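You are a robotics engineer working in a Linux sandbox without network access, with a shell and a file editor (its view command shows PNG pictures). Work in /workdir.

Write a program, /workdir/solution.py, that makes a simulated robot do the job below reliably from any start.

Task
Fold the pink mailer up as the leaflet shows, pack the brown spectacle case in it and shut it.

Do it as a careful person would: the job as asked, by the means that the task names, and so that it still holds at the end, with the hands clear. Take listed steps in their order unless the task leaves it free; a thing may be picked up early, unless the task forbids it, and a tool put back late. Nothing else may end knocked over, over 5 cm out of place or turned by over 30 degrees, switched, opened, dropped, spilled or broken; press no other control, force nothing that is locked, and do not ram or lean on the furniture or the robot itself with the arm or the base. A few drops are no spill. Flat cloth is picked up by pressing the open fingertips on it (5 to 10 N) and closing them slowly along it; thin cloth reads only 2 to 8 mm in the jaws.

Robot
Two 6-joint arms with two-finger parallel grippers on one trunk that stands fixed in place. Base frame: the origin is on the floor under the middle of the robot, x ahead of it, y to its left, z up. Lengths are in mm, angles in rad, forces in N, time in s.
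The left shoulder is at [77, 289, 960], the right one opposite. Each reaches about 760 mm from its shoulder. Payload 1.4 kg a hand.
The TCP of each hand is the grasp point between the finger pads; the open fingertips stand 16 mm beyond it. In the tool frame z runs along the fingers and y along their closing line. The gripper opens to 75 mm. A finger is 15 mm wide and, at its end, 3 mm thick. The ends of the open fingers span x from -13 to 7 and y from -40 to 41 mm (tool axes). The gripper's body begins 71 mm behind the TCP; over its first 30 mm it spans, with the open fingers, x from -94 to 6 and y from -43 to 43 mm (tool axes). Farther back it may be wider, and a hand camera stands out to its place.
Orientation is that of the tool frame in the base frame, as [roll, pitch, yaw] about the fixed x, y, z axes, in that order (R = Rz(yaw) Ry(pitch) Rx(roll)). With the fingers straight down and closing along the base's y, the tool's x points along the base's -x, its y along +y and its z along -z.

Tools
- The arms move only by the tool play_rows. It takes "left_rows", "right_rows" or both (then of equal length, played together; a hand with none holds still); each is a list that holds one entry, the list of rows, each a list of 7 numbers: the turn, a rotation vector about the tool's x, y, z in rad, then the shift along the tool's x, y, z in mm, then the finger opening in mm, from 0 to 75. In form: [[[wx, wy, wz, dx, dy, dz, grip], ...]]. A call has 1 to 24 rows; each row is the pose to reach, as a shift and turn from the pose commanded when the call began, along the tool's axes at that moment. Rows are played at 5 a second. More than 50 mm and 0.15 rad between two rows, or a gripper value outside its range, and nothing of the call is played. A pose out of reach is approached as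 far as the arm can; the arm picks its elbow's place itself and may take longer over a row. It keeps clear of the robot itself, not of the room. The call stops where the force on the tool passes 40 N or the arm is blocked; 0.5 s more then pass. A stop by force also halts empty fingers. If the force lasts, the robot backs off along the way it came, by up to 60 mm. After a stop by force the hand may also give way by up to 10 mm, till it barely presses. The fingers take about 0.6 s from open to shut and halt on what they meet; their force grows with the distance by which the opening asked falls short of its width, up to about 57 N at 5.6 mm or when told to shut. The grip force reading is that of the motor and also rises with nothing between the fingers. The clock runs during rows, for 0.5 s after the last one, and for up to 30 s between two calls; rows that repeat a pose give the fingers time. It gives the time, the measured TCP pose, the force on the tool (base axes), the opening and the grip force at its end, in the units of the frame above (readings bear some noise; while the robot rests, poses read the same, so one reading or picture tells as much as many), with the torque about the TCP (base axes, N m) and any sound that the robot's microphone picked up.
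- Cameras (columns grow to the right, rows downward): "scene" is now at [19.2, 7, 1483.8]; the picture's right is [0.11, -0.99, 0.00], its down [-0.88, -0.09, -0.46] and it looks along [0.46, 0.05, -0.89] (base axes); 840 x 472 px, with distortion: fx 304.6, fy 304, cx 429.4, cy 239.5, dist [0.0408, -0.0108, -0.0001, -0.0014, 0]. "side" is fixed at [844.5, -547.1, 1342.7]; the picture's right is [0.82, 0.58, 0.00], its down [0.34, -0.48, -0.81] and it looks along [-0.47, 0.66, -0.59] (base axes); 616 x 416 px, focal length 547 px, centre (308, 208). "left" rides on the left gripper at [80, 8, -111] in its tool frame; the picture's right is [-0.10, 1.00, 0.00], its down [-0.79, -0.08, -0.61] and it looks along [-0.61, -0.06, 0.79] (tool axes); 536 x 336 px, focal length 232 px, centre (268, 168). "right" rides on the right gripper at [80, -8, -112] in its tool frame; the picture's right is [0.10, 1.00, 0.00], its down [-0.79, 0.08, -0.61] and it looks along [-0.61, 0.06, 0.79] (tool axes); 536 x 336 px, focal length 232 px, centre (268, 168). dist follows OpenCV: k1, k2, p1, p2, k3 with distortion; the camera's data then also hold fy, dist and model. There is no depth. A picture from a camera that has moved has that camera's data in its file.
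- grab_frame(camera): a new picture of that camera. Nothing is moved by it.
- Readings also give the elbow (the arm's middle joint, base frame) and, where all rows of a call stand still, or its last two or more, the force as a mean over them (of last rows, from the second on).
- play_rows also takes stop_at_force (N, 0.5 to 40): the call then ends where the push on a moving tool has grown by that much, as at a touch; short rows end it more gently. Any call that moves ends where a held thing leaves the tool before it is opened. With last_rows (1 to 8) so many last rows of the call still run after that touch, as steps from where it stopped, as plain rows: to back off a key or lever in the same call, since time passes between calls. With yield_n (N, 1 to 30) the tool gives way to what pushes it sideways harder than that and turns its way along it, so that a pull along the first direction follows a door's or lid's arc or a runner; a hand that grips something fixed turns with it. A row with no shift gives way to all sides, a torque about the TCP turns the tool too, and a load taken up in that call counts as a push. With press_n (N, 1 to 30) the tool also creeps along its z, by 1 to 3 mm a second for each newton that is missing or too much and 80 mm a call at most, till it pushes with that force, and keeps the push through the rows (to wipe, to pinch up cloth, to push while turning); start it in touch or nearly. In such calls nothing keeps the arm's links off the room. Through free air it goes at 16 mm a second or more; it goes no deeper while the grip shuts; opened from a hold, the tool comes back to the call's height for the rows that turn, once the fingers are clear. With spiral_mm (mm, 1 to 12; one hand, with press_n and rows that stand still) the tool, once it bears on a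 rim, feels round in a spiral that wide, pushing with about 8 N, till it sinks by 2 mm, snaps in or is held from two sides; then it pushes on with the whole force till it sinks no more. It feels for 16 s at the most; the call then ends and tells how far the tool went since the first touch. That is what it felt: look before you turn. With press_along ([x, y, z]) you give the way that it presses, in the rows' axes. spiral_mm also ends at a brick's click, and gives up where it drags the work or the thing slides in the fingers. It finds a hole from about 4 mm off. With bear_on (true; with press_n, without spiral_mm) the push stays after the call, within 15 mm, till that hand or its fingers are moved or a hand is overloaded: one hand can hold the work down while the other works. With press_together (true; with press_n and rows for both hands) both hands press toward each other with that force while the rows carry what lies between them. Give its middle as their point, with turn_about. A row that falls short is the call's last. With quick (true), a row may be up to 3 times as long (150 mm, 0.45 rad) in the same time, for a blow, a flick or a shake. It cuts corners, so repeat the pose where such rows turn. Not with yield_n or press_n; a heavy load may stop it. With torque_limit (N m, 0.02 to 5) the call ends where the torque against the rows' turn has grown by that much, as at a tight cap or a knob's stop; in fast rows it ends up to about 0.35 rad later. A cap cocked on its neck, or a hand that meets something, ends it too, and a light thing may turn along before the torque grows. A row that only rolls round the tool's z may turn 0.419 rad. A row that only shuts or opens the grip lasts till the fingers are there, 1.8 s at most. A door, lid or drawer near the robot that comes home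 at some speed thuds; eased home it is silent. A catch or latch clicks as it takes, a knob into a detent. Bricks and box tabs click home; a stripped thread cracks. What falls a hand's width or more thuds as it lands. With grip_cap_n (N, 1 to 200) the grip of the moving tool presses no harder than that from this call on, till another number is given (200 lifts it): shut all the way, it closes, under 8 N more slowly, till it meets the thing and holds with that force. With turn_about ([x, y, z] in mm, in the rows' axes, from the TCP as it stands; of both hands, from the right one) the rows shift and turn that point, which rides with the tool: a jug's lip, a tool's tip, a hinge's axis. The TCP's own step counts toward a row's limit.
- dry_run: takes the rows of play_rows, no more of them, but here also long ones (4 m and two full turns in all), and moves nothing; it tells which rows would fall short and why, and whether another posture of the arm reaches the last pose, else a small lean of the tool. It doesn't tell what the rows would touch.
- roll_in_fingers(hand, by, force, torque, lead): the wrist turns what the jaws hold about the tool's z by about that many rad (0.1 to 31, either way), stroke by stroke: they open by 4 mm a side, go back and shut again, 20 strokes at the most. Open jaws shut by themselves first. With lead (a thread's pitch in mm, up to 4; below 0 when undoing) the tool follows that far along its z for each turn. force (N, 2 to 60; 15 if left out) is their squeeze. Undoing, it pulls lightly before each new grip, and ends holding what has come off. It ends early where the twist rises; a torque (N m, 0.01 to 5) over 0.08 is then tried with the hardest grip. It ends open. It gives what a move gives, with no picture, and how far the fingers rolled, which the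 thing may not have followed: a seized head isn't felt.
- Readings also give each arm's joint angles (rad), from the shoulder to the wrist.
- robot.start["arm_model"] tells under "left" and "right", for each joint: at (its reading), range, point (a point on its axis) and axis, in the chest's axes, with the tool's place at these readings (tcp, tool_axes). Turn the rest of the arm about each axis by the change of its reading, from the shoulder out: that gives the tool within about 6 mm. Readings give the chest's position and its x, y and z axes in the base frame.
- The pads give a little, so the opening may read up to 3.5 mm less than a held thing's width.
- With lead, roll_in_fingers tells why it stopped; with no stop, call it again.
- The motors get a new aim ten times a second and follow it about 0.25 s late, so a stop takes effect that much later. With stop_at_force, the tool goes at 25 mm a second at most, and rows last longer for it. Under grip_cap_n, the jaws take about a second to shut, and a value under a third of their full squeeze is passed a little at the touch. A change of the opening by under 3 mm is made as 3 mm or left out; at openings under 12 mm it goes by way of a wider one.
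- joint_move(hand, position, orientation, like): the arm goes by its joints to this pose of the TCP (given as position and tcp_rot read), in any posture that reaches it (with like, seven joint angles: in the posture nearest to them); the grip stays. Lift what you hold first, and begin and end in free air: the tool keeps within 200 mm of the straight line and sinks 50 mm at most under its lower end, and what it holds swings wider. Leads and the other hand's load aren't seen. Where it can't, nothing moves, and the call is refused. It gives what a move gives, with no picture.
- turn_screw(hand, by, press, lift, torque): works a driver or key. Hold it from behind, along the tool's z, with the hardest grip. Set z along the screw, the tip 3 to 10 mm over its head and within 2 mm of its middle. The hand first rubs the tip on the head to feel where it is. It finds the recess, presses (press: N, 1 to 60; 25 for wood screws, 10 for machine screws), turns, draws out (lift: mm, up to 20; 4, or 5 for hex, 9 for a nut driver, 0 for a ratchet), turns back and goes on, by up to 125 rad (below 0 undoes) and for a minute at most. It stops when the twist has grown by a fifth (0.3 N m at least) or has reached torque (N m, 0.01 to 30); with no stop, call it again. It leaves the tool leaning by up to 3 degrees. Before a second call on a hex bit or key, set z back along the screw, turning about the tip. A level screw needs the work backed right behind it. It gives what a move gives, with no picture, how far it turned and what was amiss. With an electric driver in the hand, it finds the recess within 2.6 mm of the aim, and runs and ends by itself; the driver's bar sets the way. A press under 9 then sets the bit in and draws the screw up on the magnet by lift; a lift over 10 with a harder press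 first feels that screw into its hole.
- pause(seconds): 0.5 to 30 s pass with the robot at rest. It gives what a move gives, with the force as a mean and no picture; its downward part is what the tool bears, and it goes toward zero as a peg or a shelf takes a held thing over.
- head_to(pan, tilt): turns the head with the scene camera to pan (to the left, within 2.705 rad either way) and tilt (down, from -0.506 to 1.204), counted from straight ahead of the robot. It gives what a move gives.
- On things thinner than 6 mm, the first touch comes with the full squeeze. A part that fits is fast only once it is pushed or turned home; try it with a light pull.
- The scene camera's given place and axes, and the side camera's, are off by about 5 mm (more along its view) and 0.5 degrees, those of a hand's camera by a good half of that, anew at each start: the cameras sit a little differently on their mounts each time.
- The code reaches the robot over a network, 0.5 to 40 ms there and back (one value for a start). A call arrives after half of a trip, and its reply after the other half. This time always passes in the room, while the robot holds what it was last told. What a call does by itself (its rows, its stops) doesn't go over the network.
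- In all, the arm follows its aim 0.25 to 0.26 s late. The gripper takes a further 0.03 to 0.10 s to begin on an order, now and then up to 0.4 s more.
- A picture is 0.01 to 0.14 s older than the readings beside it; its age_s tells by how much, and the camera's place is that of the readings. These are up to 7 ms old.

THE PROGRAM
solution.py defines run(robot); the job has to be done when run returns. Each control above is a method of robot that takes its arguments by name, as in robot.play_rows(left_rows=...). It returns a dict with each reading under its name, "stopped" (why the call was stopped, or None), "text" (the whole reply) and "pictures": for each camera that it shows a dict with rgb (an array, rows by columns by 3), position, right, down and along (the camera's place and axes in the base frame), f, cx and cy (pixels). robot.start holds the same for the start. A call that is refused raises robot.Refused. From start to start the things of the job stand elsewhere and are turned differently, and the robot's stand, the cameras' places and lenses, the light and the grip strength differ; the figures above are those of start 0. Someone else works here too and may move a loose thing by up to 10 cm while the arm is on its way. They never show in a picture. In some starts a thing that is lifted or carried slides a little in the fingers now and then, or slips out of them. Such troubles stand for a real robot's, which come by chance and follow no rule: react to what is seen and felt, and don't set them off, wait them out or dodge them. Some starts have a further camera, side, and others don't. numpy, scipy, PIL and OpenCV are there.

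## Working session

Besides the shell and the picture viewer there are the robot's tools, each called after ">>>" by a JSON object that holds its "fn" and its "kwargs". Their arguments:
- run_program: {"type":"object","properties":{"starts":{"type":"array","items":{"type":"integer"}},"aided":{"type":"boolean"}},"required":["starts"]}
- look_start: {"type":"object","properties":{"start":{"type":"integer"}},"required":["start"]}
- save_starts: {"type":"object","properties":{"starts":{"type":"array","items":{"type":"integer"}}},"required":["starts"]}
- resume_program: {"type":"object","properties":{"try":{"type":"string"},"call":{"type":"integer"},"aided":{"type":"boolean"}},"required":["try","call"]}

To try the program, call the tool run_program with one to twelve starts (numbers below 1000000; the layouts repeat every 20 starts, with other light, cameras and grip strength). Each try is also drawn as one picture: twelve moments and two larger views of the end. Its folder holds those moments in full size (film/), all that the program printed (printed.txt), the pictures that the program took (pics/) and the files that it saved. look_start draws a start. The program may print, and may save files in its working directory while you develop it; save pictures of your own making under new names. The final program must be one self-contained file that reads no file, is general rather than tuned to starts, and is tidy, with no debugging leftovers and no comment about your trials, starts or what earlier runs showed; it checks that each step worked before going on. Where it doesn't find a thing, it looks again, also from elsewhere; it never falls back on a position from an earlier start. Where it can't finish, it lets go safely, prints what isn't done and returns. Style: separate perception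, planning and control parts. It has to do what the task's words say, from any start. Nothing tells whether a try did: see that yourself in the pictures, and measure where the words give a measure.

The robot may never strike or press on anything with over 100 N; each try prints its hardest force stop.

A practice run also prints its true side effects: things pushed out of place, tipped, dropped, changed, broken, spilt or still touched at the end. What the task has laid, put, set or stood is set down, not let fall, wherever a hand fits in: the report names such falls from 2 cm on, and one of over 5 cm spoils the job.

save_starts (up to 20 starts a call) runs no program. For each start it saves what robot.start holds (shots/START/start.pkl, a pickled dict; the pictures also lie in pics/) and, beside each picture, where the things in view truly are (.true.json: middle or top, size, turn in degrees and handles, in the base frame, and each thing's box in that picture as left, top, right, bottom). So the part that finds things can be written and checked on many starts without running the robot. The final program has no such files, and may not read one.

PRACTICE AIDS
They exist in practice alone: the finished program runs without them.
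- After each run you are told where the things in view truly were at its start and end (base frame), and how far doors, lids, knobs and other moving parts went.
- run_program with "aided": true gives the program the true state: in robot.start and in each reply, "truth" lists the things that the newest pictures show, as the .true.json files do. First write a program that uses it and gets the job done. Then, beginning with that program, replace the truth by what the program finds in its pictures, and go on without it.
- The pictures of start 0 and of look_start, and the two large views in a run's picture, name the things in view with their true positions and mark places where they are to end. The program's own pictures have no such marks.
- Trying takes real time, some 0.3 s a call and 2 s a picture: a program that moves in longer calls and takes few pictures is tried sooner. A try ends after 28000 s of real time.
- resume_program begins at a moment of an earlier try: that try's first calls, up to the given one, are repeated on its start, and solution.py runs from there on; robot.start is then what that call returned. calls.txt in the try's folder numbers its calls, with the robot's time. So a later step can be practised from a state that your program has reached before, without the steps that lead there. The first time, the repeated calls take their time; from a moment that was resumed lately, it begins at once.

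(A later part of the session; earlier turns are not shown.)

```bash
cd /workdir/src; cat p2_model.py p7_job.py p9_main.py dbg.py dbg_run.py
```

```text
# ------------------------------------------------------------------ the mailer

TABLE_Z = 740.0
BOARD = 2.8


def on_table(x, y, yaw):
    return pose(turn(Z, yaw), [x, y, TABLE_Z])


def blank_panels():
    """name: (parent, a point on the crease, way out from the crease, outline), all flat."""
    def mirrored(half):
        return half + [(-x, y) for x, y in half[::-1]]

    notch = [(10 * sin(a), -108 + 10 * cos(a)) for a in (15, 40, 65, 90)]
    tuck = [(84, 217.5), (84, 242), (82, 251), (77, 257.5), (70, 261.5), (62, 262.5)]
    ear = [(95, 58.5), (146, 59), (149, 62), (149, 90), (137, 98), (124, 104), (95, 106.5)]
    wing = [(87.5, 110.5), (100, 115), (111, 124), (124, 142), (130.5, 159), (130.5, 196),
            (87.5, 211)]
    panels = {
        "base": (None, 0 * X, 0 * X, mirrored([(98, -56.5), (98, 56.5)])),
        "front": ("base", -56.5 * Y, -Y, mirrored(notch + [(95, -108), (95, -56.5)])),
        "back": ("base", 56.5 * Y, Y, mirrored([(95, 56.5), (95, 107.5)])),
        "lid": ("back", 107.5 * Y, Y, mirrored([(87.5, 107.5), (87.5, 217.5)])),
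        "tuck": ("lid", 217.5 * Y, Y, mirrored(tuck)),
    }
    for side, s in (("left", -1), ("right", 1)):
        def add(name, parent, x, outline, t=1):
            outline = [(s * a, t * b) for a, b in outline][::s * t]
            panels[f"{side} {name}"] = (parent, s * x * X, s * X, outline)

        add("outer", "base", 98, [(98, -56.5), (149.5, -56.5), (149.5, 56.5), (98, 56.5)])
        add("top", f"{side} outer", 149.5, [(149.5, -55), (156.5, -54), (156.5, 54), (149.5, 55)])
        add("inner", f"{side} top", 156.5,
            [(156.5, -54), (206.5, -51.5), (206.5, 51.5), (156.5, 54)])
        add("front ear", "front", 95, ear, -1)
        add("back ear", "back", 95, ear)
        add("wing", "lid", 87.5, wing)
    return panels


PANELS = blank_panels()
NAMES = list(PANELS)
CASE = np.array([150, 52, 32.0])
BLANK_REACH = 280


def panel_poses(angles):
    """Takes each panel's flat coordinates (z from mid-board) into the mailer's frame."""
    poses = {"base": pose(np.eye(3), Z * BOARD / 2)}
    for name, (parent, crease, out, _) in PANELS.items():
        if parent:
            fold = turn((out[1], -out[0], 0), angles.get(name, 0))
            poses[name] = poses[parent] @ pose(fold, crease - fold @ crease)
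    return np.array(list(poses.values()))


def crease_lines(poses):
    """A point on each panel's crease and the axis that it folds about, in the poses' frame."""
    points = np.array([apply(p, panel[1]) for p, panel in zip(poses, PANELS.values())])
    axes = np.array([p[:3, :3] @ np.cross(panel[2], Z) for p, panel in zip(poses, PANELS.values())])
    return points, axes


def carries(name, other):
    """Whether folding the first panel moves the other one."""
    return other is not None and (other == name or carries(name, PANELS[other][0]))


CARRIES = np.array([[carries(name, other) for other in NAMES] for name in NAMES])


def crease_moment(name, angle, rest):
    """About what it takes (N mm) to hold a crease at an angle; it keeps a set past 9 degrees."""
    bent = angle - max(rest, 0.545 * (angle - 9))
    if name in ("lid", "tuck"):
        return min(4.5 * bent, 200)
    return (5.5 if name in ("front", "back") else 1.2) * bent


def is_closed(angles, side):
    return angles[f"{side} outer"] > 70 and angles[f"{side} top"] + angles[f"{side} inner"] > 165


def blank_map():
    """The flat blank at 2 px a mm, each panel drawn with its index, -1 around it."""
    labels = np.full((4 * BLANK_REACH,) * 2, -1, np.int32)
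    for index, panel in enumerate(PANELS.values()):
        corners = np.round((np.array(panel[3]) + BLANK_REACH) * 2).astype(np.int32)
        cv2.fillPoly(labels, [corners], index)
    return labels


def blank_edges():
    """Points along every panel's outline: panel index, place and outward normal."""
    indices, points, normals = [], [], []
    for index, panel in enumerate(PANELS.values()):
        corners = np.c_[panel[3], np.zeros(len(panel[3]))]
        for a, b in zip(corners, np.roll(corners, -1, 0)):
            count = max(1, int(np.linalg.norm(b - a) / 4))
            for share in (np.arange(count) + 0.5) / count:
                indices.append(index)
                points.append(a + (b - a) * share)
                normals.append(unit(np.cross(b - a, Z)))
    return np.array(indices), np.array(points), np.array(normals)


BLANK_MAP = blank_map()
EDGE_PANEL, EDGE_POINT, EDGE_NORMAL = blank_edges()


def panel_at(points):
    """The panel index at flat coordinates, -1 off the blank."""
    cells = np.clip(np.round((points[..., :2] + BLANK_REACH) * 2), 0, len(BLANK_MAP) - 1)
    cells = cells.astype(int)
    return BLANK_MAP[cells[..., 1], cells[..., 0]]


def first_hit(poses, eye, points):
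    """For sight lines from the eye through the points: the first panel met, or -1."""
    nearest, hit = np.full(len(points), np.inf), np.full(len(points), -1)
    for index, frame in enumerate(poses):
        local = inverse(frame)
        start = apply(local, eye)
        way = apply(local, points) - start
        depth = (np.sign(start[2]) * BOARD / 2 - start[2]) / np.where(way[:, 2] == 0, 1e-9, way[:, 2])
        met = (depth > 0) & (depth < nearest) & (panel_at(start + way * depth[:, None]) == index)
        nearest[met], hit[met] = depth[met], index
    return hit



# ------------------------------------------------------------------ hands and eyes together

ROOM = np.eye(4)
OTHER = {"left": "right", "right": "left"}
LOOKOUTS = {"left": 205, "right": -30}


class Bench:
    """The hands and cameras, with what is known about the mailer."""

    def __init__(self, robot):
        self.robot, self.hands = robot, Hands(robot)
        self.arms = self.hands.arms
        self.frame, self.table, self.packed = None, None, False
        self.angles = dict.fromkeys(NAMES[1:], 0.0)
        self.watching, self.entries = set(), {}
        self.scene = camera_pose(robot.start["pictures"]["scene"])
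        self.table_colour = dict.fromkeys(["scene", *SIDES])

    def rest(self, *sides):
        self.watching -= set(sides)
        self.hands.swing(**{side: (rest_joints(self.arms[side]), OPEN) for side in sides})

    def peer(self, side, place):
        """A picture of a place by a hand's camera."""
        arm = self.arms[side]
        self.hands.swing(**{side: (lookout_joints(arm, place, bearing(arm.points[1] - place), 360), OPEN)})
        self.watching.add(side)
        return self.view(side)

    def withdraw(self, *sides):
        """The hands go to where their cameras overlook the mailer."""
        target, yaw = apply(self.frame, [0, 20, 20]), heading(self.frame)
        self.hands.swing(**{side: (lookout_joints(self.arms[side], target, yaw + LOOKOUTS[side]), OPEN)
                            for side in sides})
        self.watching |= set(sides)

    def view(self, camera):
        """A new picture, with the hands masked out."""
        self.shot = self.robot.grab_frame(camera=camera)
        place = (self.scene if camera == "scene"
                 else self.arms[camera].true_camera(self.hands.joints(camera)))
        view = View(self.shot["pictures"][camera], place, self.table_colour[camera])
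        self.table_colour[camera] = view.table_colour
        for side in SIDES:
            width = self.hands.width(side)
            for part in (finger_corners(1, width), finger_corners(-1, width), PALM, CAMERA_BODY):
                if side != camera or part is not CAMERA_BODY:
                    view.hide(apply(self.hands.tool(side), part))
        return view

    def survey(self):
        """Finds the flat blank and learns the errors of the arms and cameras from views of it."""
        self.rest(*SIDES)
        scene = self.view("scene")
        frame = Fit([scene], find_blank(scene)[0], {}, [0.01, 0.01, 4, 10, 10, 0.01]).frame
        sightings = {side: [] for side in SIDES}
        for side, arm in self.arms.items():
            for joints in survey_joints(arm, frame):
                try:
                    self.hands.swing(**{side: (joints, OPEN)})
                except Trouble:
                    continue
                view = self.view(side)
                guess, _ = find_blank(view, heading(frame) + np.arange(-12, 13, 3))
                fit = Fit([view], guess, {}, [4, 4, 4, 15, 15, 15], reaches=(24, 16, 8, 4, 2.5))
                if fit.share > 0.75:
                    sightings[side].append(Sighting(self.hands.joints(side), view, fit))
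            self.rest(side)
        self.frame, miss = calibrate(self.arms, sightings, frame)
        print('calibrated', [len(s) for s in sightings.values()], round(miss, 2))
        scene.slack = np.array([0.5, 0.5, 0.5, 6, 6, 8])
        self.scene = scene.camera = Fit([scene], self.frame, {}, np.full(6, 0.01)).cameras[0]
        self.table = find_table(scene, self.frame)

    def look(self, shift=12):
        """Takes the hands off and finds the mailer and its angles anew."""
        self.withdraw(*SIDES)
        views = [self.view(camera) for camera in ("left", "right", "scene")]
        for view in views:
            view.slack = np.array([0.2, 0.2, 0.2, 1.5, 1.5, 1.5])
        self.views = views
        self.estimate(views, shift)

    def estimate(self, views, shift):
        fit = Fit(views, self.frame, self.angles, [0.01, 0.01, shift / 3, shift, shift, 0.01])
        self.frame = fit.frame
        return fit

    def approach(self, frame=None, **ways):
        """Each hand named goes by its joints to a way in free air."""
        if self.watching - set(ways):
            self.rest(*self.watching - set(ways))
        self.watching, goals = set(), {}
        for side, way in ways.items():
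            arm = self.arms[side]
            joints, miss = arm.solve((self.frame if frame is None else frame) @ way.tool, arm.home)
            if miss > 3:
                raise Trouble(f"the {side} hand can't reach its place")
            goals[side] = (joints, way.opening)
        self.hands.swing(**goals)

    def move(self, side, ways, **options):
        self.hands.follow(self.frame, {side: ways}, **options)

    def reaches(self, side, way, tolerance, **options):
        """Moves a hand to a way and tells whether it has got there."""
        self.move(side, [way], **options)
        rep(self, side, 'reach', way.point, cams=())
        return np.linalg.norm(self.here(side, way.point).place() - way.place()) < tolerance

    def move_both(self, **paths):
        self.hands.follow(self.frame, paths)

    def drive(self, most=14, **paths):
        self.hands.drive(self.frame, paths, most=most)

    def chase(self, **paths):
        self.hands.chase(self.frame, paths)

    def hold(self, side, ways):
        self.approach(**{side: ways[0]})
        self.move(side, ways[1:])
        self.entries[side] = ways[:-1]

    def here(self, side, point=TIP):
        """The way that a hand has truly come to."""
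        return Way(inverse(self.frame) @ self.hands.tool(side), self.hands.opening[side], point)

    def leave(self, side):
        """The hand stops pushing, lifts a little and goes out by the way that it came."""
        way = self.here(side)
        self.move(side, [way, way.raised(30)])
        self.move(side, [self.entries[side][0].raised(10)])

    def rise(self, height, *sides):
        """The hands stop pushing and go straight up from where they are."""
        here = {side: Way(self.hands.tool(side)) for side in sides}
        self.hands.follow(ROOM, {side: [way, way.raised(height)] for side, way in here.items()})

    def attempt(self, step, *details):
        """Does a step; returns whether it ran to its end, and else frees the hands."""
        try:
            step(self, *details)
            return True
        except (Trouble, self.robot.Refused) as trouble:
            print(f"{step.__name__}: {trouble}")
            self.hands.back_off()
            return False

def is_near(frame, goal, turned, shifted):
    off = difference(goal, frame)
    return abs(off[2]) < turned and np.linalg.norm(off[3:]) < shifted


def agenda(bench):
    """Every step in its order: whether it is done, how often it may be tried, and what it takes."""
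    angles, work, packing = bench.angles, work_frame(bench.table), packing_frame(bench.table)
    flat = max(angles.values()) < 30
    yield not flat or is_near(bench.frame, work, 6, 20), 8, slide_blank, work
    for side in SIDES:
        yield angles[f"{side} top"] + angles[f"{side} inner"] > 14, 5, lift_side_flap, side
    yield angles["front"] > 15, 4, lift_front_wall
    yield angles["back"] > 35, 4, scoop_back_wall
    yield angles["back"] > 62, 4, raise_back_wall
    yield angles["front"] > 70, 4, raise_front_wall
    closed = {side: is_closed(angles, side) for side in SIDES}
    begun = angles["right top"] > 30
    yield all(closed.values()) or is_near(bench.frame, work, 8, 25), 6, shift_tray, work
    for side in SIDES:
        ears = [ear for ear in (f"{side} back ear", f"{side} front ear") if angles[ear] < (55 if begun else 68)]
        yield closed[side] or not ears, 4, fold_ears, side, ears
    for side in ("right", "left"):
        yield angles[f"{side} top"] > 30, 4, crease_side_wall, side
        yield closed["right"] or angles["back"] > 74 and angles["front"] > 82, 4, square_walls
        yield closed[side], 4, close_side_wall, side
    yield bench.packed, 4, pack_case
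    yield angles["lid"] > 25 or is_near(bench.frame, packing, 8, 25), 5, shift_tray, packing
    yield min(angles["left wing"], angles["right wing"]) > 30, 3, bend_wings
    for side in SIDES:
        yield angles[f"{side} wing"] > 84, 3, double_wing, side
    yield angles["tuck"] > 25, 3, bend_tuck
    yield angles["lid"] > 30, 3, crease_lid
    yield angles["tuck"] > 50, 4, fold_tuck
    yield angles["lid"] > 68 and angles["tuck"] > 80, 6, shut_lid
    yield angles["lid"] > 87, 3, press_lid


def do_job(bench):
    bench.survey()
    park_case(bench, apply(work_frame(bench.table), PARKING))
    bench.frame = find_blank(bench.view("scene"))[0]
    bench.look()
    go_on(bench)


def go_on(bench):
    tries = Counter()
    while True:
        for done, most, step, *details in agenda(bench):
            if not done:
                break
        else:
            return
        name = " ".join([step.__name__, *(word for word in details if isinstance(word, str))])
        tries[name] += 1
        if tries[name] > most:
            raise Trouble(f"{name} doesn't succeed")
        print('>>', name, tries[name])
        bench.attempt(step, *details)
        bench.look()

import pickle, time, traceback
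np.set_printoptions(suppress=True, linewidth=200)
LOG = []
TRUE_NAMES = {'front wall': 'front', 'back wall': 'back', 'lid': 'lid', 'tuck flap': 'tuck'}
for _s in SIDES:
    TRUE_NAMES.update({f'{_s} outer wall': f'{_s} outer', f'{_s} wall top': f'{_s} top', f'{_s} inner wall': f'{_s} inner', f'{_s} front ear': f'{_s} front ear', f'{_s} back ear': f'{_s} back ear', f'{_s} lid wing': f'{_s} wing'})
def true_frame(truth):
    m = [t for t in truth or [] if t['name'] == 'pink mailer']
    return on_table(*m[0]['centre'][:2], m[0]['yaw']) if m else None
MID = {n: np.r_[(np.min(p[3], 0) + np.max(p[3], 0)) / 2, 0] for n, p in PANELS.items()}
def true_angles(truth):
    seen = {TRUE_NAMES[t['name'][12:]]: t for t in truth or [] if t['name'][12:] in TRUE_NAMES and 'now' in t}
    A = {k: t['now'] for k, t in seen.items()}; F = true_frame(truth)
    stale = [n for n in NAMES[1:] if n not in A and any(carries(n, k) for k in seen)]
    if stale and F is not None:
        old = TRUTH.get('A', {})
        def res(x):
            P = panel_poses({**A, **dict(zip(stale, x))})
            return np.r_[np.concatenate([apply(F @ P[NAMES.index(k)], MID[k]) - t['centre'] for k, t in seen.items()]), .02 * (x - [old.get(n, 0) for n in stale])]
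        A.update(zip(stale, least_squares(res, [old.get(n, 0) + .1 for n in stale]).x))
    return A
def slim(r): return {k: v for k, v in r.items() if k not in ('pictures', 'text', 'truth')}
def dump(robot): pickle.dump(dict(log=LOG, start=robot.start), open('log.pkl', 'wb'))
TRUTH = {}
SHORT = {n: ''.join(w[0] for w in n.split()).upper() if ' ' in n else n for n in NAMES}
def rep(b, side, label, point=TIP, cams=('side',)):
    h = b.hands
    for c in cams:
        r = b.robot.grab_frame(camera=c if TRUTH.get('side', 1) else 'scene'); TRUTH['F'] = true_frame(r['truth']) if true_frame(r['truth']) is not None else TRUTH.get('F')
        TRUTH.setdefault('A', {}).update(true_angles(r['truth']))
    if not cams:
        t = h.reading.get('truth'); TRUTH.setdefault('A', {}).update(true_angles(t))
        if true_frame(t) is not None: TRUTH['F'] = true_frame(t)
    G = inverse(b.frame); T = G @ h.tool(side); want = G @ h.arms[side].true_pose(h.goal[side]); d = difference(b.frame, TRUTH['off'] @ TRUTH['F'])
    was = TRUTH.get('was', {}); TRUTH['was'] = dict(TRUTH['A'])
    print(f"{label:8s}{side[0]} tip", apply(T, point).round(0), 'err', (apply(T, point) - apply(want, point)).round(0), 'rot', round(np.linalg.norm(difference(want, T)[:3])), 'f', (G[:3, :3] @ h.reading[side + '_contact_force']).round(0),
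          f"w{h.width(side):.0f}/{h.reading[side + '_grasp_force']:.0f}N", 'box', d[2:5].round(0), ' '.join(f'{SHORT[k]}={v:.0f}' for k, v in TRUTH['A'].items() if abs(v - was.get(k, 0)) > 1.5))
def zs(b):
    t = b.robot.grab_frame(camera='scene')['truth']
    print('    z', {SHORT[TRUE_NAMES[x['name'][12:]]]: apply(inverse(b.frame), apply(TRUTH['off'], x['centre'])).round(0).tolist() for x in t if x['name'][12:] in ('front wall', 'right front ear', 'left front ear', 'lid')})
def state(b, name='state', quiet=False):
    h = b.hands
    d = dict(clock=h.reading['clock'], frame=b.frame, angles=b.angles, table_colour=b.table_colour, errors={s: a.errors for s, a in h.arms.items()}, mounts={s: a.mount for s, a in h.arms.items()}, arms={s: vars(a) for s, a in h.arms.items()},
             hands={k: getattr(h, k) for k in 'commanded sense aim goal load opening'.split()}, truth=dict(TRUTH), extra={k: v for k, v in vars(b).items() if k not in ('robot', 'hands', 'shot', 'views', 'arms', 'entries')})
    pickle.dump(d, open(name + '.pkl', 'wb')); quiet or print('STATE', name, 'clock', h.reading['clock'])
class Counted:
    def __init__(s, robot): s._r = robot
    def __getattr__(s, k):
        a = getattr(s._r, k)
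        if k in ('start', 'Refused'): return a
        def f(*x, **y):
            TRUTH['calls'] = TRUTH.get('calls', 0) + 1
            return a(*x, **y)
        return f
def restore(robot, path, call=None, cls=None):
    robot = Counted(robot)
    d = pickle.load(open(path, 'rb')); cls = cls or Aided; b = cls.__new__(cls); h = Hands.__new__(Hands)
    ref = Hands(type('R', (), dict(start=pickle.load(open('/workdir/shots/0/start.pkl', 'rb'))))); vars(h).update(vars(ref))
    h.robot, h.reading = robot, robot.start; vars(h).update(d['hands'])
    for s in SIDES: vars(h.arms[s]).update(d['arms'][s])
    b.entries = {}; b.packed = False; vars(b).update(d['extra']); b.robot, b.hands, b.arms = robot, h, h.arms; TRUTH.update(d['truth']); TRUTH['calls'] = call or TRUTH['calls']
    assert abs(d.get('clock', robot.start['clock']) - robot.start['clock']) < .6, 'wrong call'
    return b
def fmt(A): return ' '.join(f'{SHORT[k]}={v:.0f}' for k, v in A.items() if abs(v) > 1.5)
class Aided(Bench):
    """frame by vision, angles by truth; logs each look"""
    def __init__(self, robot): Bench.__init__(self, Counted(robot)); TRUTH['side'] = 'side' in robot.start['pictures']
    def view(self, camera):
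        v = Bench.view(self, camera); t = self.shot.get('truth')
        TRUTH.setdefault('A', {}).update(true_angles(t)); TRUTH['T'] = t
        if true_frame(t) is not None: TRUTH['F'] = true_frame(t)
        for c in t or []:
            if c['name'] == 'brown spectacle case': TRUTH['C'] = c
        return v
    def survey(self):
        Bench.survey(self); TRUTH['off'] = self.frame @ inverse(TRUTH['F'])
    def estimate(self, views, shift):
        before = self.frame, dict(self.angles)
        if 'side' in self.robot.start['pictures'] or TRUTH.get('side', 1):
            try: TRUTH['A'].update(true_angles(self.robot.grab_frame(camera='side')['truth']))
            except self.robot.Refused: TRUTH['side'] = 0; TRUTH['calls'] -= 1
        self.angles = {**self.angles, **TRUTH['A']}; self.frame = ref = TRUTH['off'] @ TRUTH['F']
        fit = Bench.estimate(self, views, 5)
        n = TRUTH['n'] = TRUTH.get('n', 0) + 1
        pickle.dump(dict(views=[(v.picture, v.camera, v.table_colour, v.free) for v in views], before=before, frame=self.frame, angles=self.angles, truth=TRUTH['T']), open(f'look{n:02d}.pkl', 'wb'))
        print(f"LOOK{n} call {TRUTH.get('calls')} t{self.hands.reading['clock']:.0f} at {self.frame[0,3]:.0f},{self.frame[1,3]:.0f},{heading(self.frame):.0f} moved", difference(before[0], self.frame)[2:5].round(0), 'vs', difference(ref, self.frame)[2:5].round(0), f'{fit.share:.2f}', fmt(self.angles), *(['case', apply(inverse(TRUTH['F']), TRUTH['C']['centre']).round(), round(wrap(2 * (TRUTH['C']['yaw'] - heading(TRUTH['F']))) / 2)] if getattr(self, 'packed', 0) else []))
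        state(self, f's{n:02d}', quiet=True)
        return fit
def _on_step(h, side, frame, way, extra):
    if not TRUTH.get('verbose') or not way.drive.any(): return
    t = h.reading.get('truth'); A = TRUTH.setdefault('A', {}); old = dict(A); A.update(true_angles(t))
    if true_frame(t) is not None: TRUTH['F'] = true_frame(t)
    p = apply(inverse(frame) @ h.tool(side), way.point)
    print(f"  {side[0]}", p.round(0), 'err', (p - way.place()).round(0), f'F{np.linalg.norm(way.force):.0f}{extra:+.0f}', 'box', difference(frame, TRUTH['off'] @ TRUTH['F'])[2:5].round(0), ' '.join(f'{SHORT[k]}={v:.0f}' for k, v in A.items() if abs(v - old.get(k, 0)) > .7))
Hands.on_step = _on_step

def _on_reply(h):
    extra = [l for l in h.reading['text'].split('\n') if not l.startswith(('clock', 'left_', 'right_', 'chest', 'head', 'left joints', 'right joints', 'stops so far'))]
    if extra: print('  !!', f"t{h.reading['clock']:.0f}", extra)
    F = true_frame(h.reading.get('truth'))
    if F is not None:
        d = difference(TRUTH.get('last', F), F)
        if np.linalg.norm(d[2:5] * [2, 1, 1]) > 5:
            fr = [f for f in traceback.extract_stack() if f.name not in ('<module>', 'run', 'main', 'do_job', 'go_on', 'attempt', '_on_reply', 'play') and f.filename == 'solution.py']
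            print('  ~~ box', d[2:5].round().astype(int).tolist(), 'call', TRUTH['calls'], fr[0].name, '|', fr[0].line[:70])
        if np.linalg.norm(d[2:5] * [2, 1, 1]) > 5 or 'last' not in TRUTH: TRUTH['last'] = F
    if TRUTH.get('both'):
        print('     ', TRUTH['calls'], *[f"{s[0]} {difference(h.arms[s].chain(h.aim[s])[0], read_pose(h.reading, s)).round()} q{np.degrees(h.joints(s)).round()}" for s in SIDES], [l for l in h.reading['text'].split('\n') if ' joints' in l or 'stops' in l])
Hands.on_reply = _on_reply

import builtins
def print(*a, **k):
    text = ' '.join(map(str, a))
    text = re.sub(r'\[[-\d. ]+\]', lambda m: '[' + ' '.join(str(int(float(x))) if float(x) == int(float(x)) else x for x in m[0][1:-1].split()) + ']', text)
    with open('out.txt', 'a') as f: builtins.print(text, file=f)
def run(robot):
    try: main(robot)
    except Trouble as e: print('TROUBLE', e)
    except Exception: print('TROUBLE', traceback.format_exc()[-700:].replace('\n', ' '))
```

```bash
cd /workdir/src; cat p1_maths.py p3_arm.py p5_control.py; cat ../dev/looks.py ../dev/t/h5.py
```

```text
"""Fold a roll-end mailer, pack a spectacle case in it and shut it, with two arms.

Lengths are in mm, forces in N; angles are in degrees, but for the joints (rad).
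The mailer's frame has its origin on the table under the middle of the base,
x toward the mailer's right, y toward its lid and z up.
"""
import re
from collections import Counter
from itertools import product

import cv2
import numpy as np
from scipy.ndimage import binary_fill_holes, distance_transform_edt, map_coordinates
from scipy.optimize import least_squares
from scipy.spatial.transform import Rotation

# ------------------------------------------------------------------ maths

X, Y, Z = np.eye(3)


def unit(v):
    v = np.asarray(v, float)
    return v / np.linalg.norm(v)


def cos(degrees):
    return np.cos(np.radians(degrees))


def sin(degrees):
    return np.sin(np.radians(degrees))


def rotation(vector):
    """The matrix of a rotation vector in rad."""
    return cv2.Rodrigues(np.asarray(vector, float))[0]


def turn(axis, degrees):
    return rotation(np.asarray(axis) * np.radians(degrees))


def rotation_vector(matrix):
    return Rotation.from_matrix(matrix).as_rotvec()


def pose(matrix, position):
    result = np.eye(4)
    result[:3, :3], result[:3, 3] = matrix, position
    return result


def inverse(frame):
    return pose(frame[:3, :3].T, -frame[:3, :3].T @ frame[:3, 3])


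def apply(frame, points):
    return np.asarray(points, float) @ frame[:3, :3].T + frame[:3, 3]


def nudge(change):
    """The pose for a turn (three values in degrees) and a shift (three values)."""
    return pose(rotation(np.radians(change[:3])), change[3:6])


def difference(a, b):
    """The nudge that leads from pose a to pose b."""
    step = inverse(a) @ b
    return np.r_[np.degrees(rotation_vector(step[:3, :3])), step[:3, 3]]


def between(a, b, share):
    return a @ nudge(difference(a, b) * share)


def bearing(vector):
    return np.degrees(np.arctan2(vector[1], vector[0]))


def heading(frame):
    return bearing(frame[:3, 0])


def wrap(degrees):
    return (degrees + 180) % 360 - 180


# ------------------------------------------------------------------ the arms' model

SIDES = {"left": 1, "right": -1}
OPEN = 75.0
TIP = np.array([2.0, 0, 16])
TIP_EDGE = np.array([8.0, 0, 16])
APEXES = np.array([[4.3, -40.2, 16], [4.3, 40.2, 16]])
STIFFNESS = np.array([80, 80, 80, 10, 10, 10.0])
BACKLASH = np.radians([0.14, 0.05, 0.03, 0.04, 0.07, 0.05])


class Arm:
    """Kinematics of one arm, with the errors that its own camera has shown."""
    JOINTS = [0, 1, 3, 4, 5, 6]
    ERROR_SPREAD = np.array([0.8, 0.8, 0.8, 2, 2, 4, 0.3, 0.3, 0.3, 2, 2, 4])

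    def __init__(self, start, side):
        model = start["arm_model"][side]
        chest = pose(np.array(start["chest axes"]).T, start["chest position"])
        self.side = side
        self.home = np.array(model["at"])[self.JOINTS]
        self.limits = np.array(model["range"])[self.JOINTS].T + [[0.05], [-0.05]]
        self.points = apply(chest, np.array(model["point"])[self.JOINTS])
        self.axes = [unit(chest[:3, :3] @ model["axis"][j]) for j in self.JOINTS]
        tool = Rotation.from_matrix(np.array(model["tool_axes"]).T).as_matrix()
        self.tool = chest @ pose(tool, model["tcp"])
        self.errors = np.zeros(len(self.ERROR_SPREAD))
        self.mount = inverse(read_pose(start, side)) @ camera_pose(start["pictures"][side])

    def chain(self, joints):
        """The tool's pose, and a point on each joint's axis with its direction."""
        frame, points, axes = np.eye(4), [], []
        for point, axis, angle in zip(self.points, self.axes, joints - self.home):
            points.append(apply(frame, point))
            axes.append(frame[:3, :3] @ axis)
            step = rotation(axis * angle)
            frame = frame @ pose(step, point - step @ point)
        return frame @ self.tool, np.array(points), np.array(axes)

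    def jacobian(self, joints):
        frame, points, axes = self.chain(joints)
        return frame, np.vstack([np.cross(axes, frame[:3, 3] - points).T, axes.T])

    def true_pose(self, joints):
        return self.chain(joints + np.radians(self.errors[:6]))[0]

    def true_mount(self):
        return self.mount @ nudge(self.errors[6:])

    def true_camera(self, joints):
        return self.true_pose(joints) @ self.true_mount()

    def solve(self, goal, joints, true=True):
        """The joint readings nearest to the given ones for a pose, and by how much they miss."""
        weights = np.array([1, 1, 1, 200, 200, 200.0])
        for _ in range(40):
            frame, jacobian = self.jacobian(joints + true * np.radians(self.errors[:6]))
            miss = weights * np.r_[goal[:3, 3] - frame[:3, 3],
                                   rotation_vector(goal[:3, :3] @ frame[:3, :3].T)]
            if np.linalg.norm(miss) < 0.05:
                break
            jacobian = jacobian * weights[:, None]
            step = np.linalg.solve(jacobian.T @ jacobian + 25 * np.eye(6), jacobian.T @ miss)
            joints = np.clip(joints + step * min(1, 0.4 / np.abs(step).max()), *self.limits)
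        return joints, np.linalg.norm(miss)

    def read_joints(self, reading):
        joints = np.array(reading[f"{self.side}_joint angles"])[self.JOINTS]
        return self.solve(read_pose(reading, self.side), joints, true=False)[0]


def read_pose(reading, side):
    return pose(Rotation.from_euler("xyz", reading[f"{side}_tcp_rot"]).as_matrix(),
                reading[f"{side}_position"])


def camera_pose(picture):
    axes = np.c_[picture["right"], picture["down"], picture["along"]]
    return pose(Rotation.from_matrix(axes).as_matrix(), picture["position"])


def finger_corners(side, opening):
    """The hull of one finger in the tool's frame; side is +1 or -1 along its y."""
    sections = ((16, -2, 2.5), (0, -15, 6), (-20, -33, 14), (-40, -59, 22), (-56, -92, 28))
    return np.array([(x, side * (opening / 2 + y), z)
                     for z, back, thick in sections for x in (back, 8) for y in (0, thick)])


PALM = np.array([(x, y, z) for x in (-100, 10) for y in (-45, 45) for z in (-56, -90)])
CAMERA_BODY = np.array([(x, y, z) for x in (55, 100) for y in (-30, 30) for z in (-84, -135)])


# ------------------------------------------------------------------ control


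class Trouble(Exception):
    """A step of the job can't be done."""


NO_LOAD = np.zeros((2, 3))


class Way:
    """One stage of a hand's path: its pose, its opening, and the force that a point of it exerts.

    drive is the direction in which it has to push harder if that point lags behind.
    """

    def __init__(self, tool, opening=None, point=TIP, force=0, drive=0, torque=0):
        self.tool, self.opening, self.point = tool, opening, point
        self.force, self.drive, self.torque = np.zeros((3, 3)) + np.broadcast_arrays(force, drive, torque, X)[:3]

    def place(self):
        return apply(self.tool, self.point)

    def shifted(self, shift):
        return Way(pose(np.eye(3), shift) @ self.tool, self.opening, self.point)

    def raised(self, height):
        return self.shifted(Z * height)

    def backed(self, length):
        return self.shifted(-self.tool[:3, 2] * length)

    def pushing(self, more, drive=0):
        return Way(self.tool, self.opening, self.point, self.force + more, self.drive + drive, self.torque)


def rows_between(a, b):
    change = difference(a, b)
    return 1 + int(max(np.linalg.norm(change[3:]) / 45, np.linalg.norm(change[:3]) / 8))


def in_step(paths):
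    """Both hands' lists as one list of pairs, the shorter one drawn out."""
    length = max(map(len, paths.values()))
    return [{side: path[max((k + 1) * len(path) // length - 1, 0)] for side, path in paths.items()}
            for k in range(length)]


class Hands:
    """Moves both soft arms, making up for their sag, their friction and the loads wanted."""
    FRICTION = np.radians([0.36, 0.72, 0.5, 0.36, 0.48, 0.36])
    FLEX = 0.55
    SAG = np.radians([0, 0.05, -0.12, 0.03, -0.03, 0])

    def __init__(self, robot):
        self.robot, self.reading = robot, robot.start
        self.arms = {side: Arm(robot.start, side) for side in SIDES}
        self.commanded = {side: read_pose(robot.start, side) for side in SIDES}
        self.sense = {side: np.zeros(6) for side in SIDES}
        self.aim = {side: self.joints(side) for side in SIDES}
        self.goal = dict(self.aim)
        self.load = dict.fromkeys(SIDES, NO_LOAD)
        self.opening = dict.fromkeys(SIDES, OPEN)
        self.astray, self.unsure = set(), set()

    def joints(self, side):
        return self.arms[side].read_joints(self.reading) - BACKLASH * self.sense[side]

    def tool(self, side):
        return self.arms[side].true_pose(self.joints(side))

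    def width(self, side):
        return self.reading[f"{side}_grip_width"]

    def trace(self, side, frame, ways, step):
        """The joint angles, load and opening at even steps along straight stages."""
        arm, joints = self.arms[side], self.goal[side]
        last, stages = (arm.true_pose(joints), self.load[side], self.opening[side]), []
        for way in ways:
            tool, force = frame @ way.tool, frame[:3, :3] @ way.force
            load = np.array([force, np.cross(tool[:3, :3] @ way.point, force) + frame[:3, :3] @ way.torque])
            opening = last[2] if way.opening is None else way.opening
            change = difference(last[0], tool)
            count = 1 + int(max(np.linalg.norm(change[3:]) / step, np.linalg.norm(change[:3]) / 7,
                                np.linalg.norm(force - last[1][0]) / 4, abs(opening - last[2]) / 25))
            for share in np.arange(1, count + 1) / count:
                joints, miss = arm.solve(last[0] @ nudge(change * share), joints)
                if miss > 3:
                    raise Trouble(f"the {side} hand can't reach its place")
                stages.append((joints, last[1] + (load - last[1]) * share,
                               last[2] + (opening - last[2]) * share))
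            last = (tool, load, opening)
        return stages

    def follow(self, frame, paths, step=12, grip=None, **options):
        """Each hand named passes through its ways, which are given in the frame."""
        for side in self.astray & set(paths):
            self.set_anew(side)
        paths = {side: self.trace(side, frame, ways, step) for side, ways in paths.items()}
        if grip is not None:
            paths = {side: [(joints, load, grip) for joints, load, _ in stages]
                     for side, stages in paths.items()}
        self.play(paths, **options)

    def drive(self, frame, paths, step=6, most=14):
        """Follows the ways one by one, pushing harder or less hard by how far each hand lags."""
        extra = dict.fromkeys(paths, 0.0)
        for ways in zip(*paths.values()):
            ways = dict(zip(paths, ways))
            self.follow(frame, {side: [way.pushing(way.drive * extra[side])]
                                for side, way in ways.items()}, step)
            for side, way in ways.items():
                lag = (way.place() - apply(inverse(frame) @ self.tool(side), way.point)) @ way.drive
                extra[side] = np.clip(extra[side] + 0.22 * lag, -way.force @ way.drive, most)
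                self.on_step(side, frame, way, extra[side])

    def chase(self, frame, paths, most=20):
        """Follows both hands' ways one by one, aiming beyond them by how far each hand lags.

        The left hand backs the work. Where it gives way along the frame's y, the right one
        follows, and that one also pushes harder as it lags.
        """
        lead, extra = {side: np.zeros(3) for side in paths}, dict.fromkeys(paths, 0.0)
        for ways in zip(*paths.values()):
            ways = dict(zip(paths, ways))
            self.follow(frame, {side: [way.shifted(lead[side]).pushing(way.force + way.drive * extra[side])]
                                for side, way in ways.items()}, 6)
            lags = {side: way.place() + way.force * self.FLEX - apply(inverse(frame) @ self.tool(side), way.point)
                    for side, way in ways.items()}
            for side, way in ways.items():
                lag = lags[side] - lags["left"] * Y
                lead[side] += 0.6 * lag
                lead[side] *= most / max(np.linalg.norm(lead[side]), most)
                if side == "right" and way.force @ way.drive > 2:
                    extra[side] = np.clip(extra[side] + 0.13 * lag @ way.drive, -3, 6)
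                self.on_step(side, frame, way, extra[side])

    def on_step(self, *a): pass

    def grip(self, side, opening, cap=200, rows=3):
        self.play({side: [(self.goal[side], self.load[side], opening)] * rows}, grip_cap_n=cap)

    def swing(self, **goals):
        """Each hand named goes by its joints to a (joint angles, opening), in free air."""
        paths = {}
        for side, (joints, opening) in goals.items():
            off = difference(self.commanded[side], read_pose(self.reading, side))
            if side in self.astray | self.unsure or np.linalg.norm(off * [4, 4, 4, 1, 1, 1]) > 18:
                self.set_anew(side)
            count = 1 + int(np.abs((joints - self.goal[side]) * [2, 2, 2, 1, 1, 1]).max() / 0.12)
            paths[side] = [(self.goal[side] + (joints - self.goal[side]) * (k + 1) / count,
                            NO_LOAD, opening) for k in range(count)]
        self.play(paths)

    def back_off(self):
        """Whatever the arms were last told, the jaws open a little; low hands draw back and rise."""
        self.opening, rows = {side: min(self.width(side) + (40 if self.width(side) > 1 else 0), OPEN) for side in SIDES}, {}
        for side in SIDES:
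            tool = read_pose(self.reading, side)
            back, up = np.array([-Z, tool[2, :3]]) * (tool[2, 3] < TABLE_Z + 190)
            shifts = [back * a + up * b for a, b in ((0, 0), (0, 0), (0, 0), (20, 3), (45, 10), (65, 35), (75, 70))]
            rows[f"{side}_rows"] = [[[0, 0, 0, *shift.tolist(), self.opening[side]] for shift in shifts]]
        self.reading = self.robot.play_rows(**rows, grip_cap_n=200)
        self.astray.update(SIDES)

    def set_anew(self, side):
        """After a move that fell short, gives the arm a known aim again, close to where it is."""
        arm, now = self.arms[side], read_pose(self.reading, side)
        self.astray.discard(side)
        self.unsure.add(side)
        self.commanded[side] = now
        for shift in (Z * 10, unit(arm.points[1] + Z * 300 - now[:3, 3]) * 30):
            tool = pose(np.eye(3), shift) @ now
            try:
                self.reading = self.robot.joint_move(
                    hand=side, position=tool[:3, 3].tolist(), like=self.reading[f"{side}_joint angles"],
                    orientation=Rotation.from_matrix(tool[:3, :3]).as_euler("xyz").tolist())
            except self.robot.Refused:
                continue
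            self.commanded[side] = tool
            self.unsure.discard(side)
            break
        self.sense[side], self.load[side] = np.zeros(6), NO_LOAD
        self.aim[side] = self.goal[side] = arm.solve(self.commanded[side], self.joints(side), true=False)[0]

    def aims(self, side, stages):
        """What to ask of the joints so that they come to the stages' angles and loads."""
        arm, result = self.arms[side], []
        for joints, load, opening in stages:
            change = joints - self.goal[side]
            self.sense[side] = np.where(np.abs(change) > 0.001, np.sign(change), self.sense[side])
            lead = arm.jacobian(joints)[1].T @ load.ravel() / 1000 / STIFFNESS
            aim = np.clip(joints + lead + self.FRICTION * self.sense[side] + self.SAG, *arm.limits)
            count = rows_between(arm.chain(self.aim[side])[0], arm.chain(aim)[0])
            result += [(arm.chain(self.aim[side] + (aim - self.aim[side]) * (k + 1) / count)[0],
                        opening) for k in range(count)]
            self.aim[side], self.goal[side] = aim, joints
            self.load[side], self.opening[side] = load, opening
        return result

    def row(self, side, tool, opening):
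        step = difference(self.commanded[side], tool)
        return [*np.radians(step[:3]).tolist(), *step[3:].tolist(), float(opening)]

    def play(self, paths, **options):
        """Plays the stages, going on when a flap leaves the jaws and giving up at any other stop."""
        queue = in_step({side: self.aims(side, stages) for side, stages in paths.items()})
        while queue:
            batch = [step for step in queue[:24] if step.keys() == queue[0].keys()]
            rows = {f"{side}_rows": [[self.row(side, *step[side]) for step in batch]] for side in batch[0]}
            self.reading = self.robot.play_rows(**rows, **options)
            self.on_reply()
            stop = self.reading["stopped"]
            if stop and "left the tool" in stop:
                row = re.search(r"row (\d+)", stop)
                queue = queue[int(row[1]) - 1 if row else 0:]
                queue = self.taking_up(queue[0]) + queue[1:]
            elif stop or "out of reach" in self.reading["text"]:
                self.astray.update(SIDES)
                raise Trouble(stop or "a hand fell short of its place")
            else:
                self.commanded.update({side: tool for side, (tool, _) in batch[-1].items()})
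                queue = queue[len(batch):]

    def taking_up(self, step):
        """The steps by which both hands regain their aims, which a stop has set to their readings."""
        paths = {}
        for side in SIDES:
            now, held = read_pose(self.reading, side), self.arms[side].chain(self.aim[side])[0]
            tool, opening = step.get(side, (held, self.opening[side]))
            count = rows_between(now, tool)
            paths[side] = [(between(now, tool, (k + 1) / count), opening) for k in range(count)]
            self.commanded[side] = now
        self.unsure.update(SIDES)
        return in_step(paths)

    def on_reply(self): pass
exec(open('/workdir/src/lib.py').read())
def load(f):
    d=pickle.load(open(f,'rb'));vs=[]
    for p,c,t,fr in d['views']:
        v=View(p,c,t);v.free=fr;v.slack=np.array([0.2,0.2,0.2,1.5,1.5,1.5]);vs.append(v)
    return d,vs
def crop(v,F,im=None,s=2,half=(130,100)):
    c=v.project(apply(F,[0,20,40])).round().astype(int);im=v.picture['rgb'] if im is None else im
    M=np.array([[s,0,s*(half[0]-c[0])+(s-1)/2],[0,s,s*(half[1]-c[1])+(s-1)/2.]])
    return cv2.warpAffine(im,M,(2*s*half[0],2*s*half[1]),flags=cv2.INTER_CUBIC),M
def draw(v,F,A,F0=None,s=2,col=(0,255,0)):
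    im,M=crop(v,F if F0 is None else F0,s=s);o=Outline(v,F,A)
    for p in o.pixels@M[:,:2].T+M[:,2]: cv2.circle(im,tuple(p.round().astype(int)),1,col,-1)
    return im
def save(rows): cv2.imwrite('/tmp/a.png',np.vstack([np.hstack(r) for r in rows])[...,::-1])
exec(open('/workdir/dev/looks.py').read())
R=[]
for f in sys.argv[1:]:
    d,vs=load('/workdir/runs/'+f+'.pkl');C=[Canvas(v) for v in vs];F=d['frame'];A=d['angles']
    R.append([crop(c.view,F,np.clip(np.dstack([128+c.region*500,(np.hypot(*(c.edges+P['c'])))*255,0*c.region]),0,255).astype(np.uint8))[0] for c in C]);print(fmt(A))
    t=time.time()
    for j,n in enumerate(NAMES):
        if j==0 or 'top' in n: continue
        vals=np.arange(-20,130,2.5);sc=sum(c.scores([F@panel_poses({**A,n:v}) for v in vals],CARRIES[j]) for c in C)
        near=abs(vals-A[n])<7;print(f'{SHORT[n]} {vals[sc.argmax()]-A[n]:.0f}/{sc[near].max()-sc[abs(vals-A[n])>14].max():.0f}',end='; ')
    print(round(time.time()-t,1))
save(R)
```

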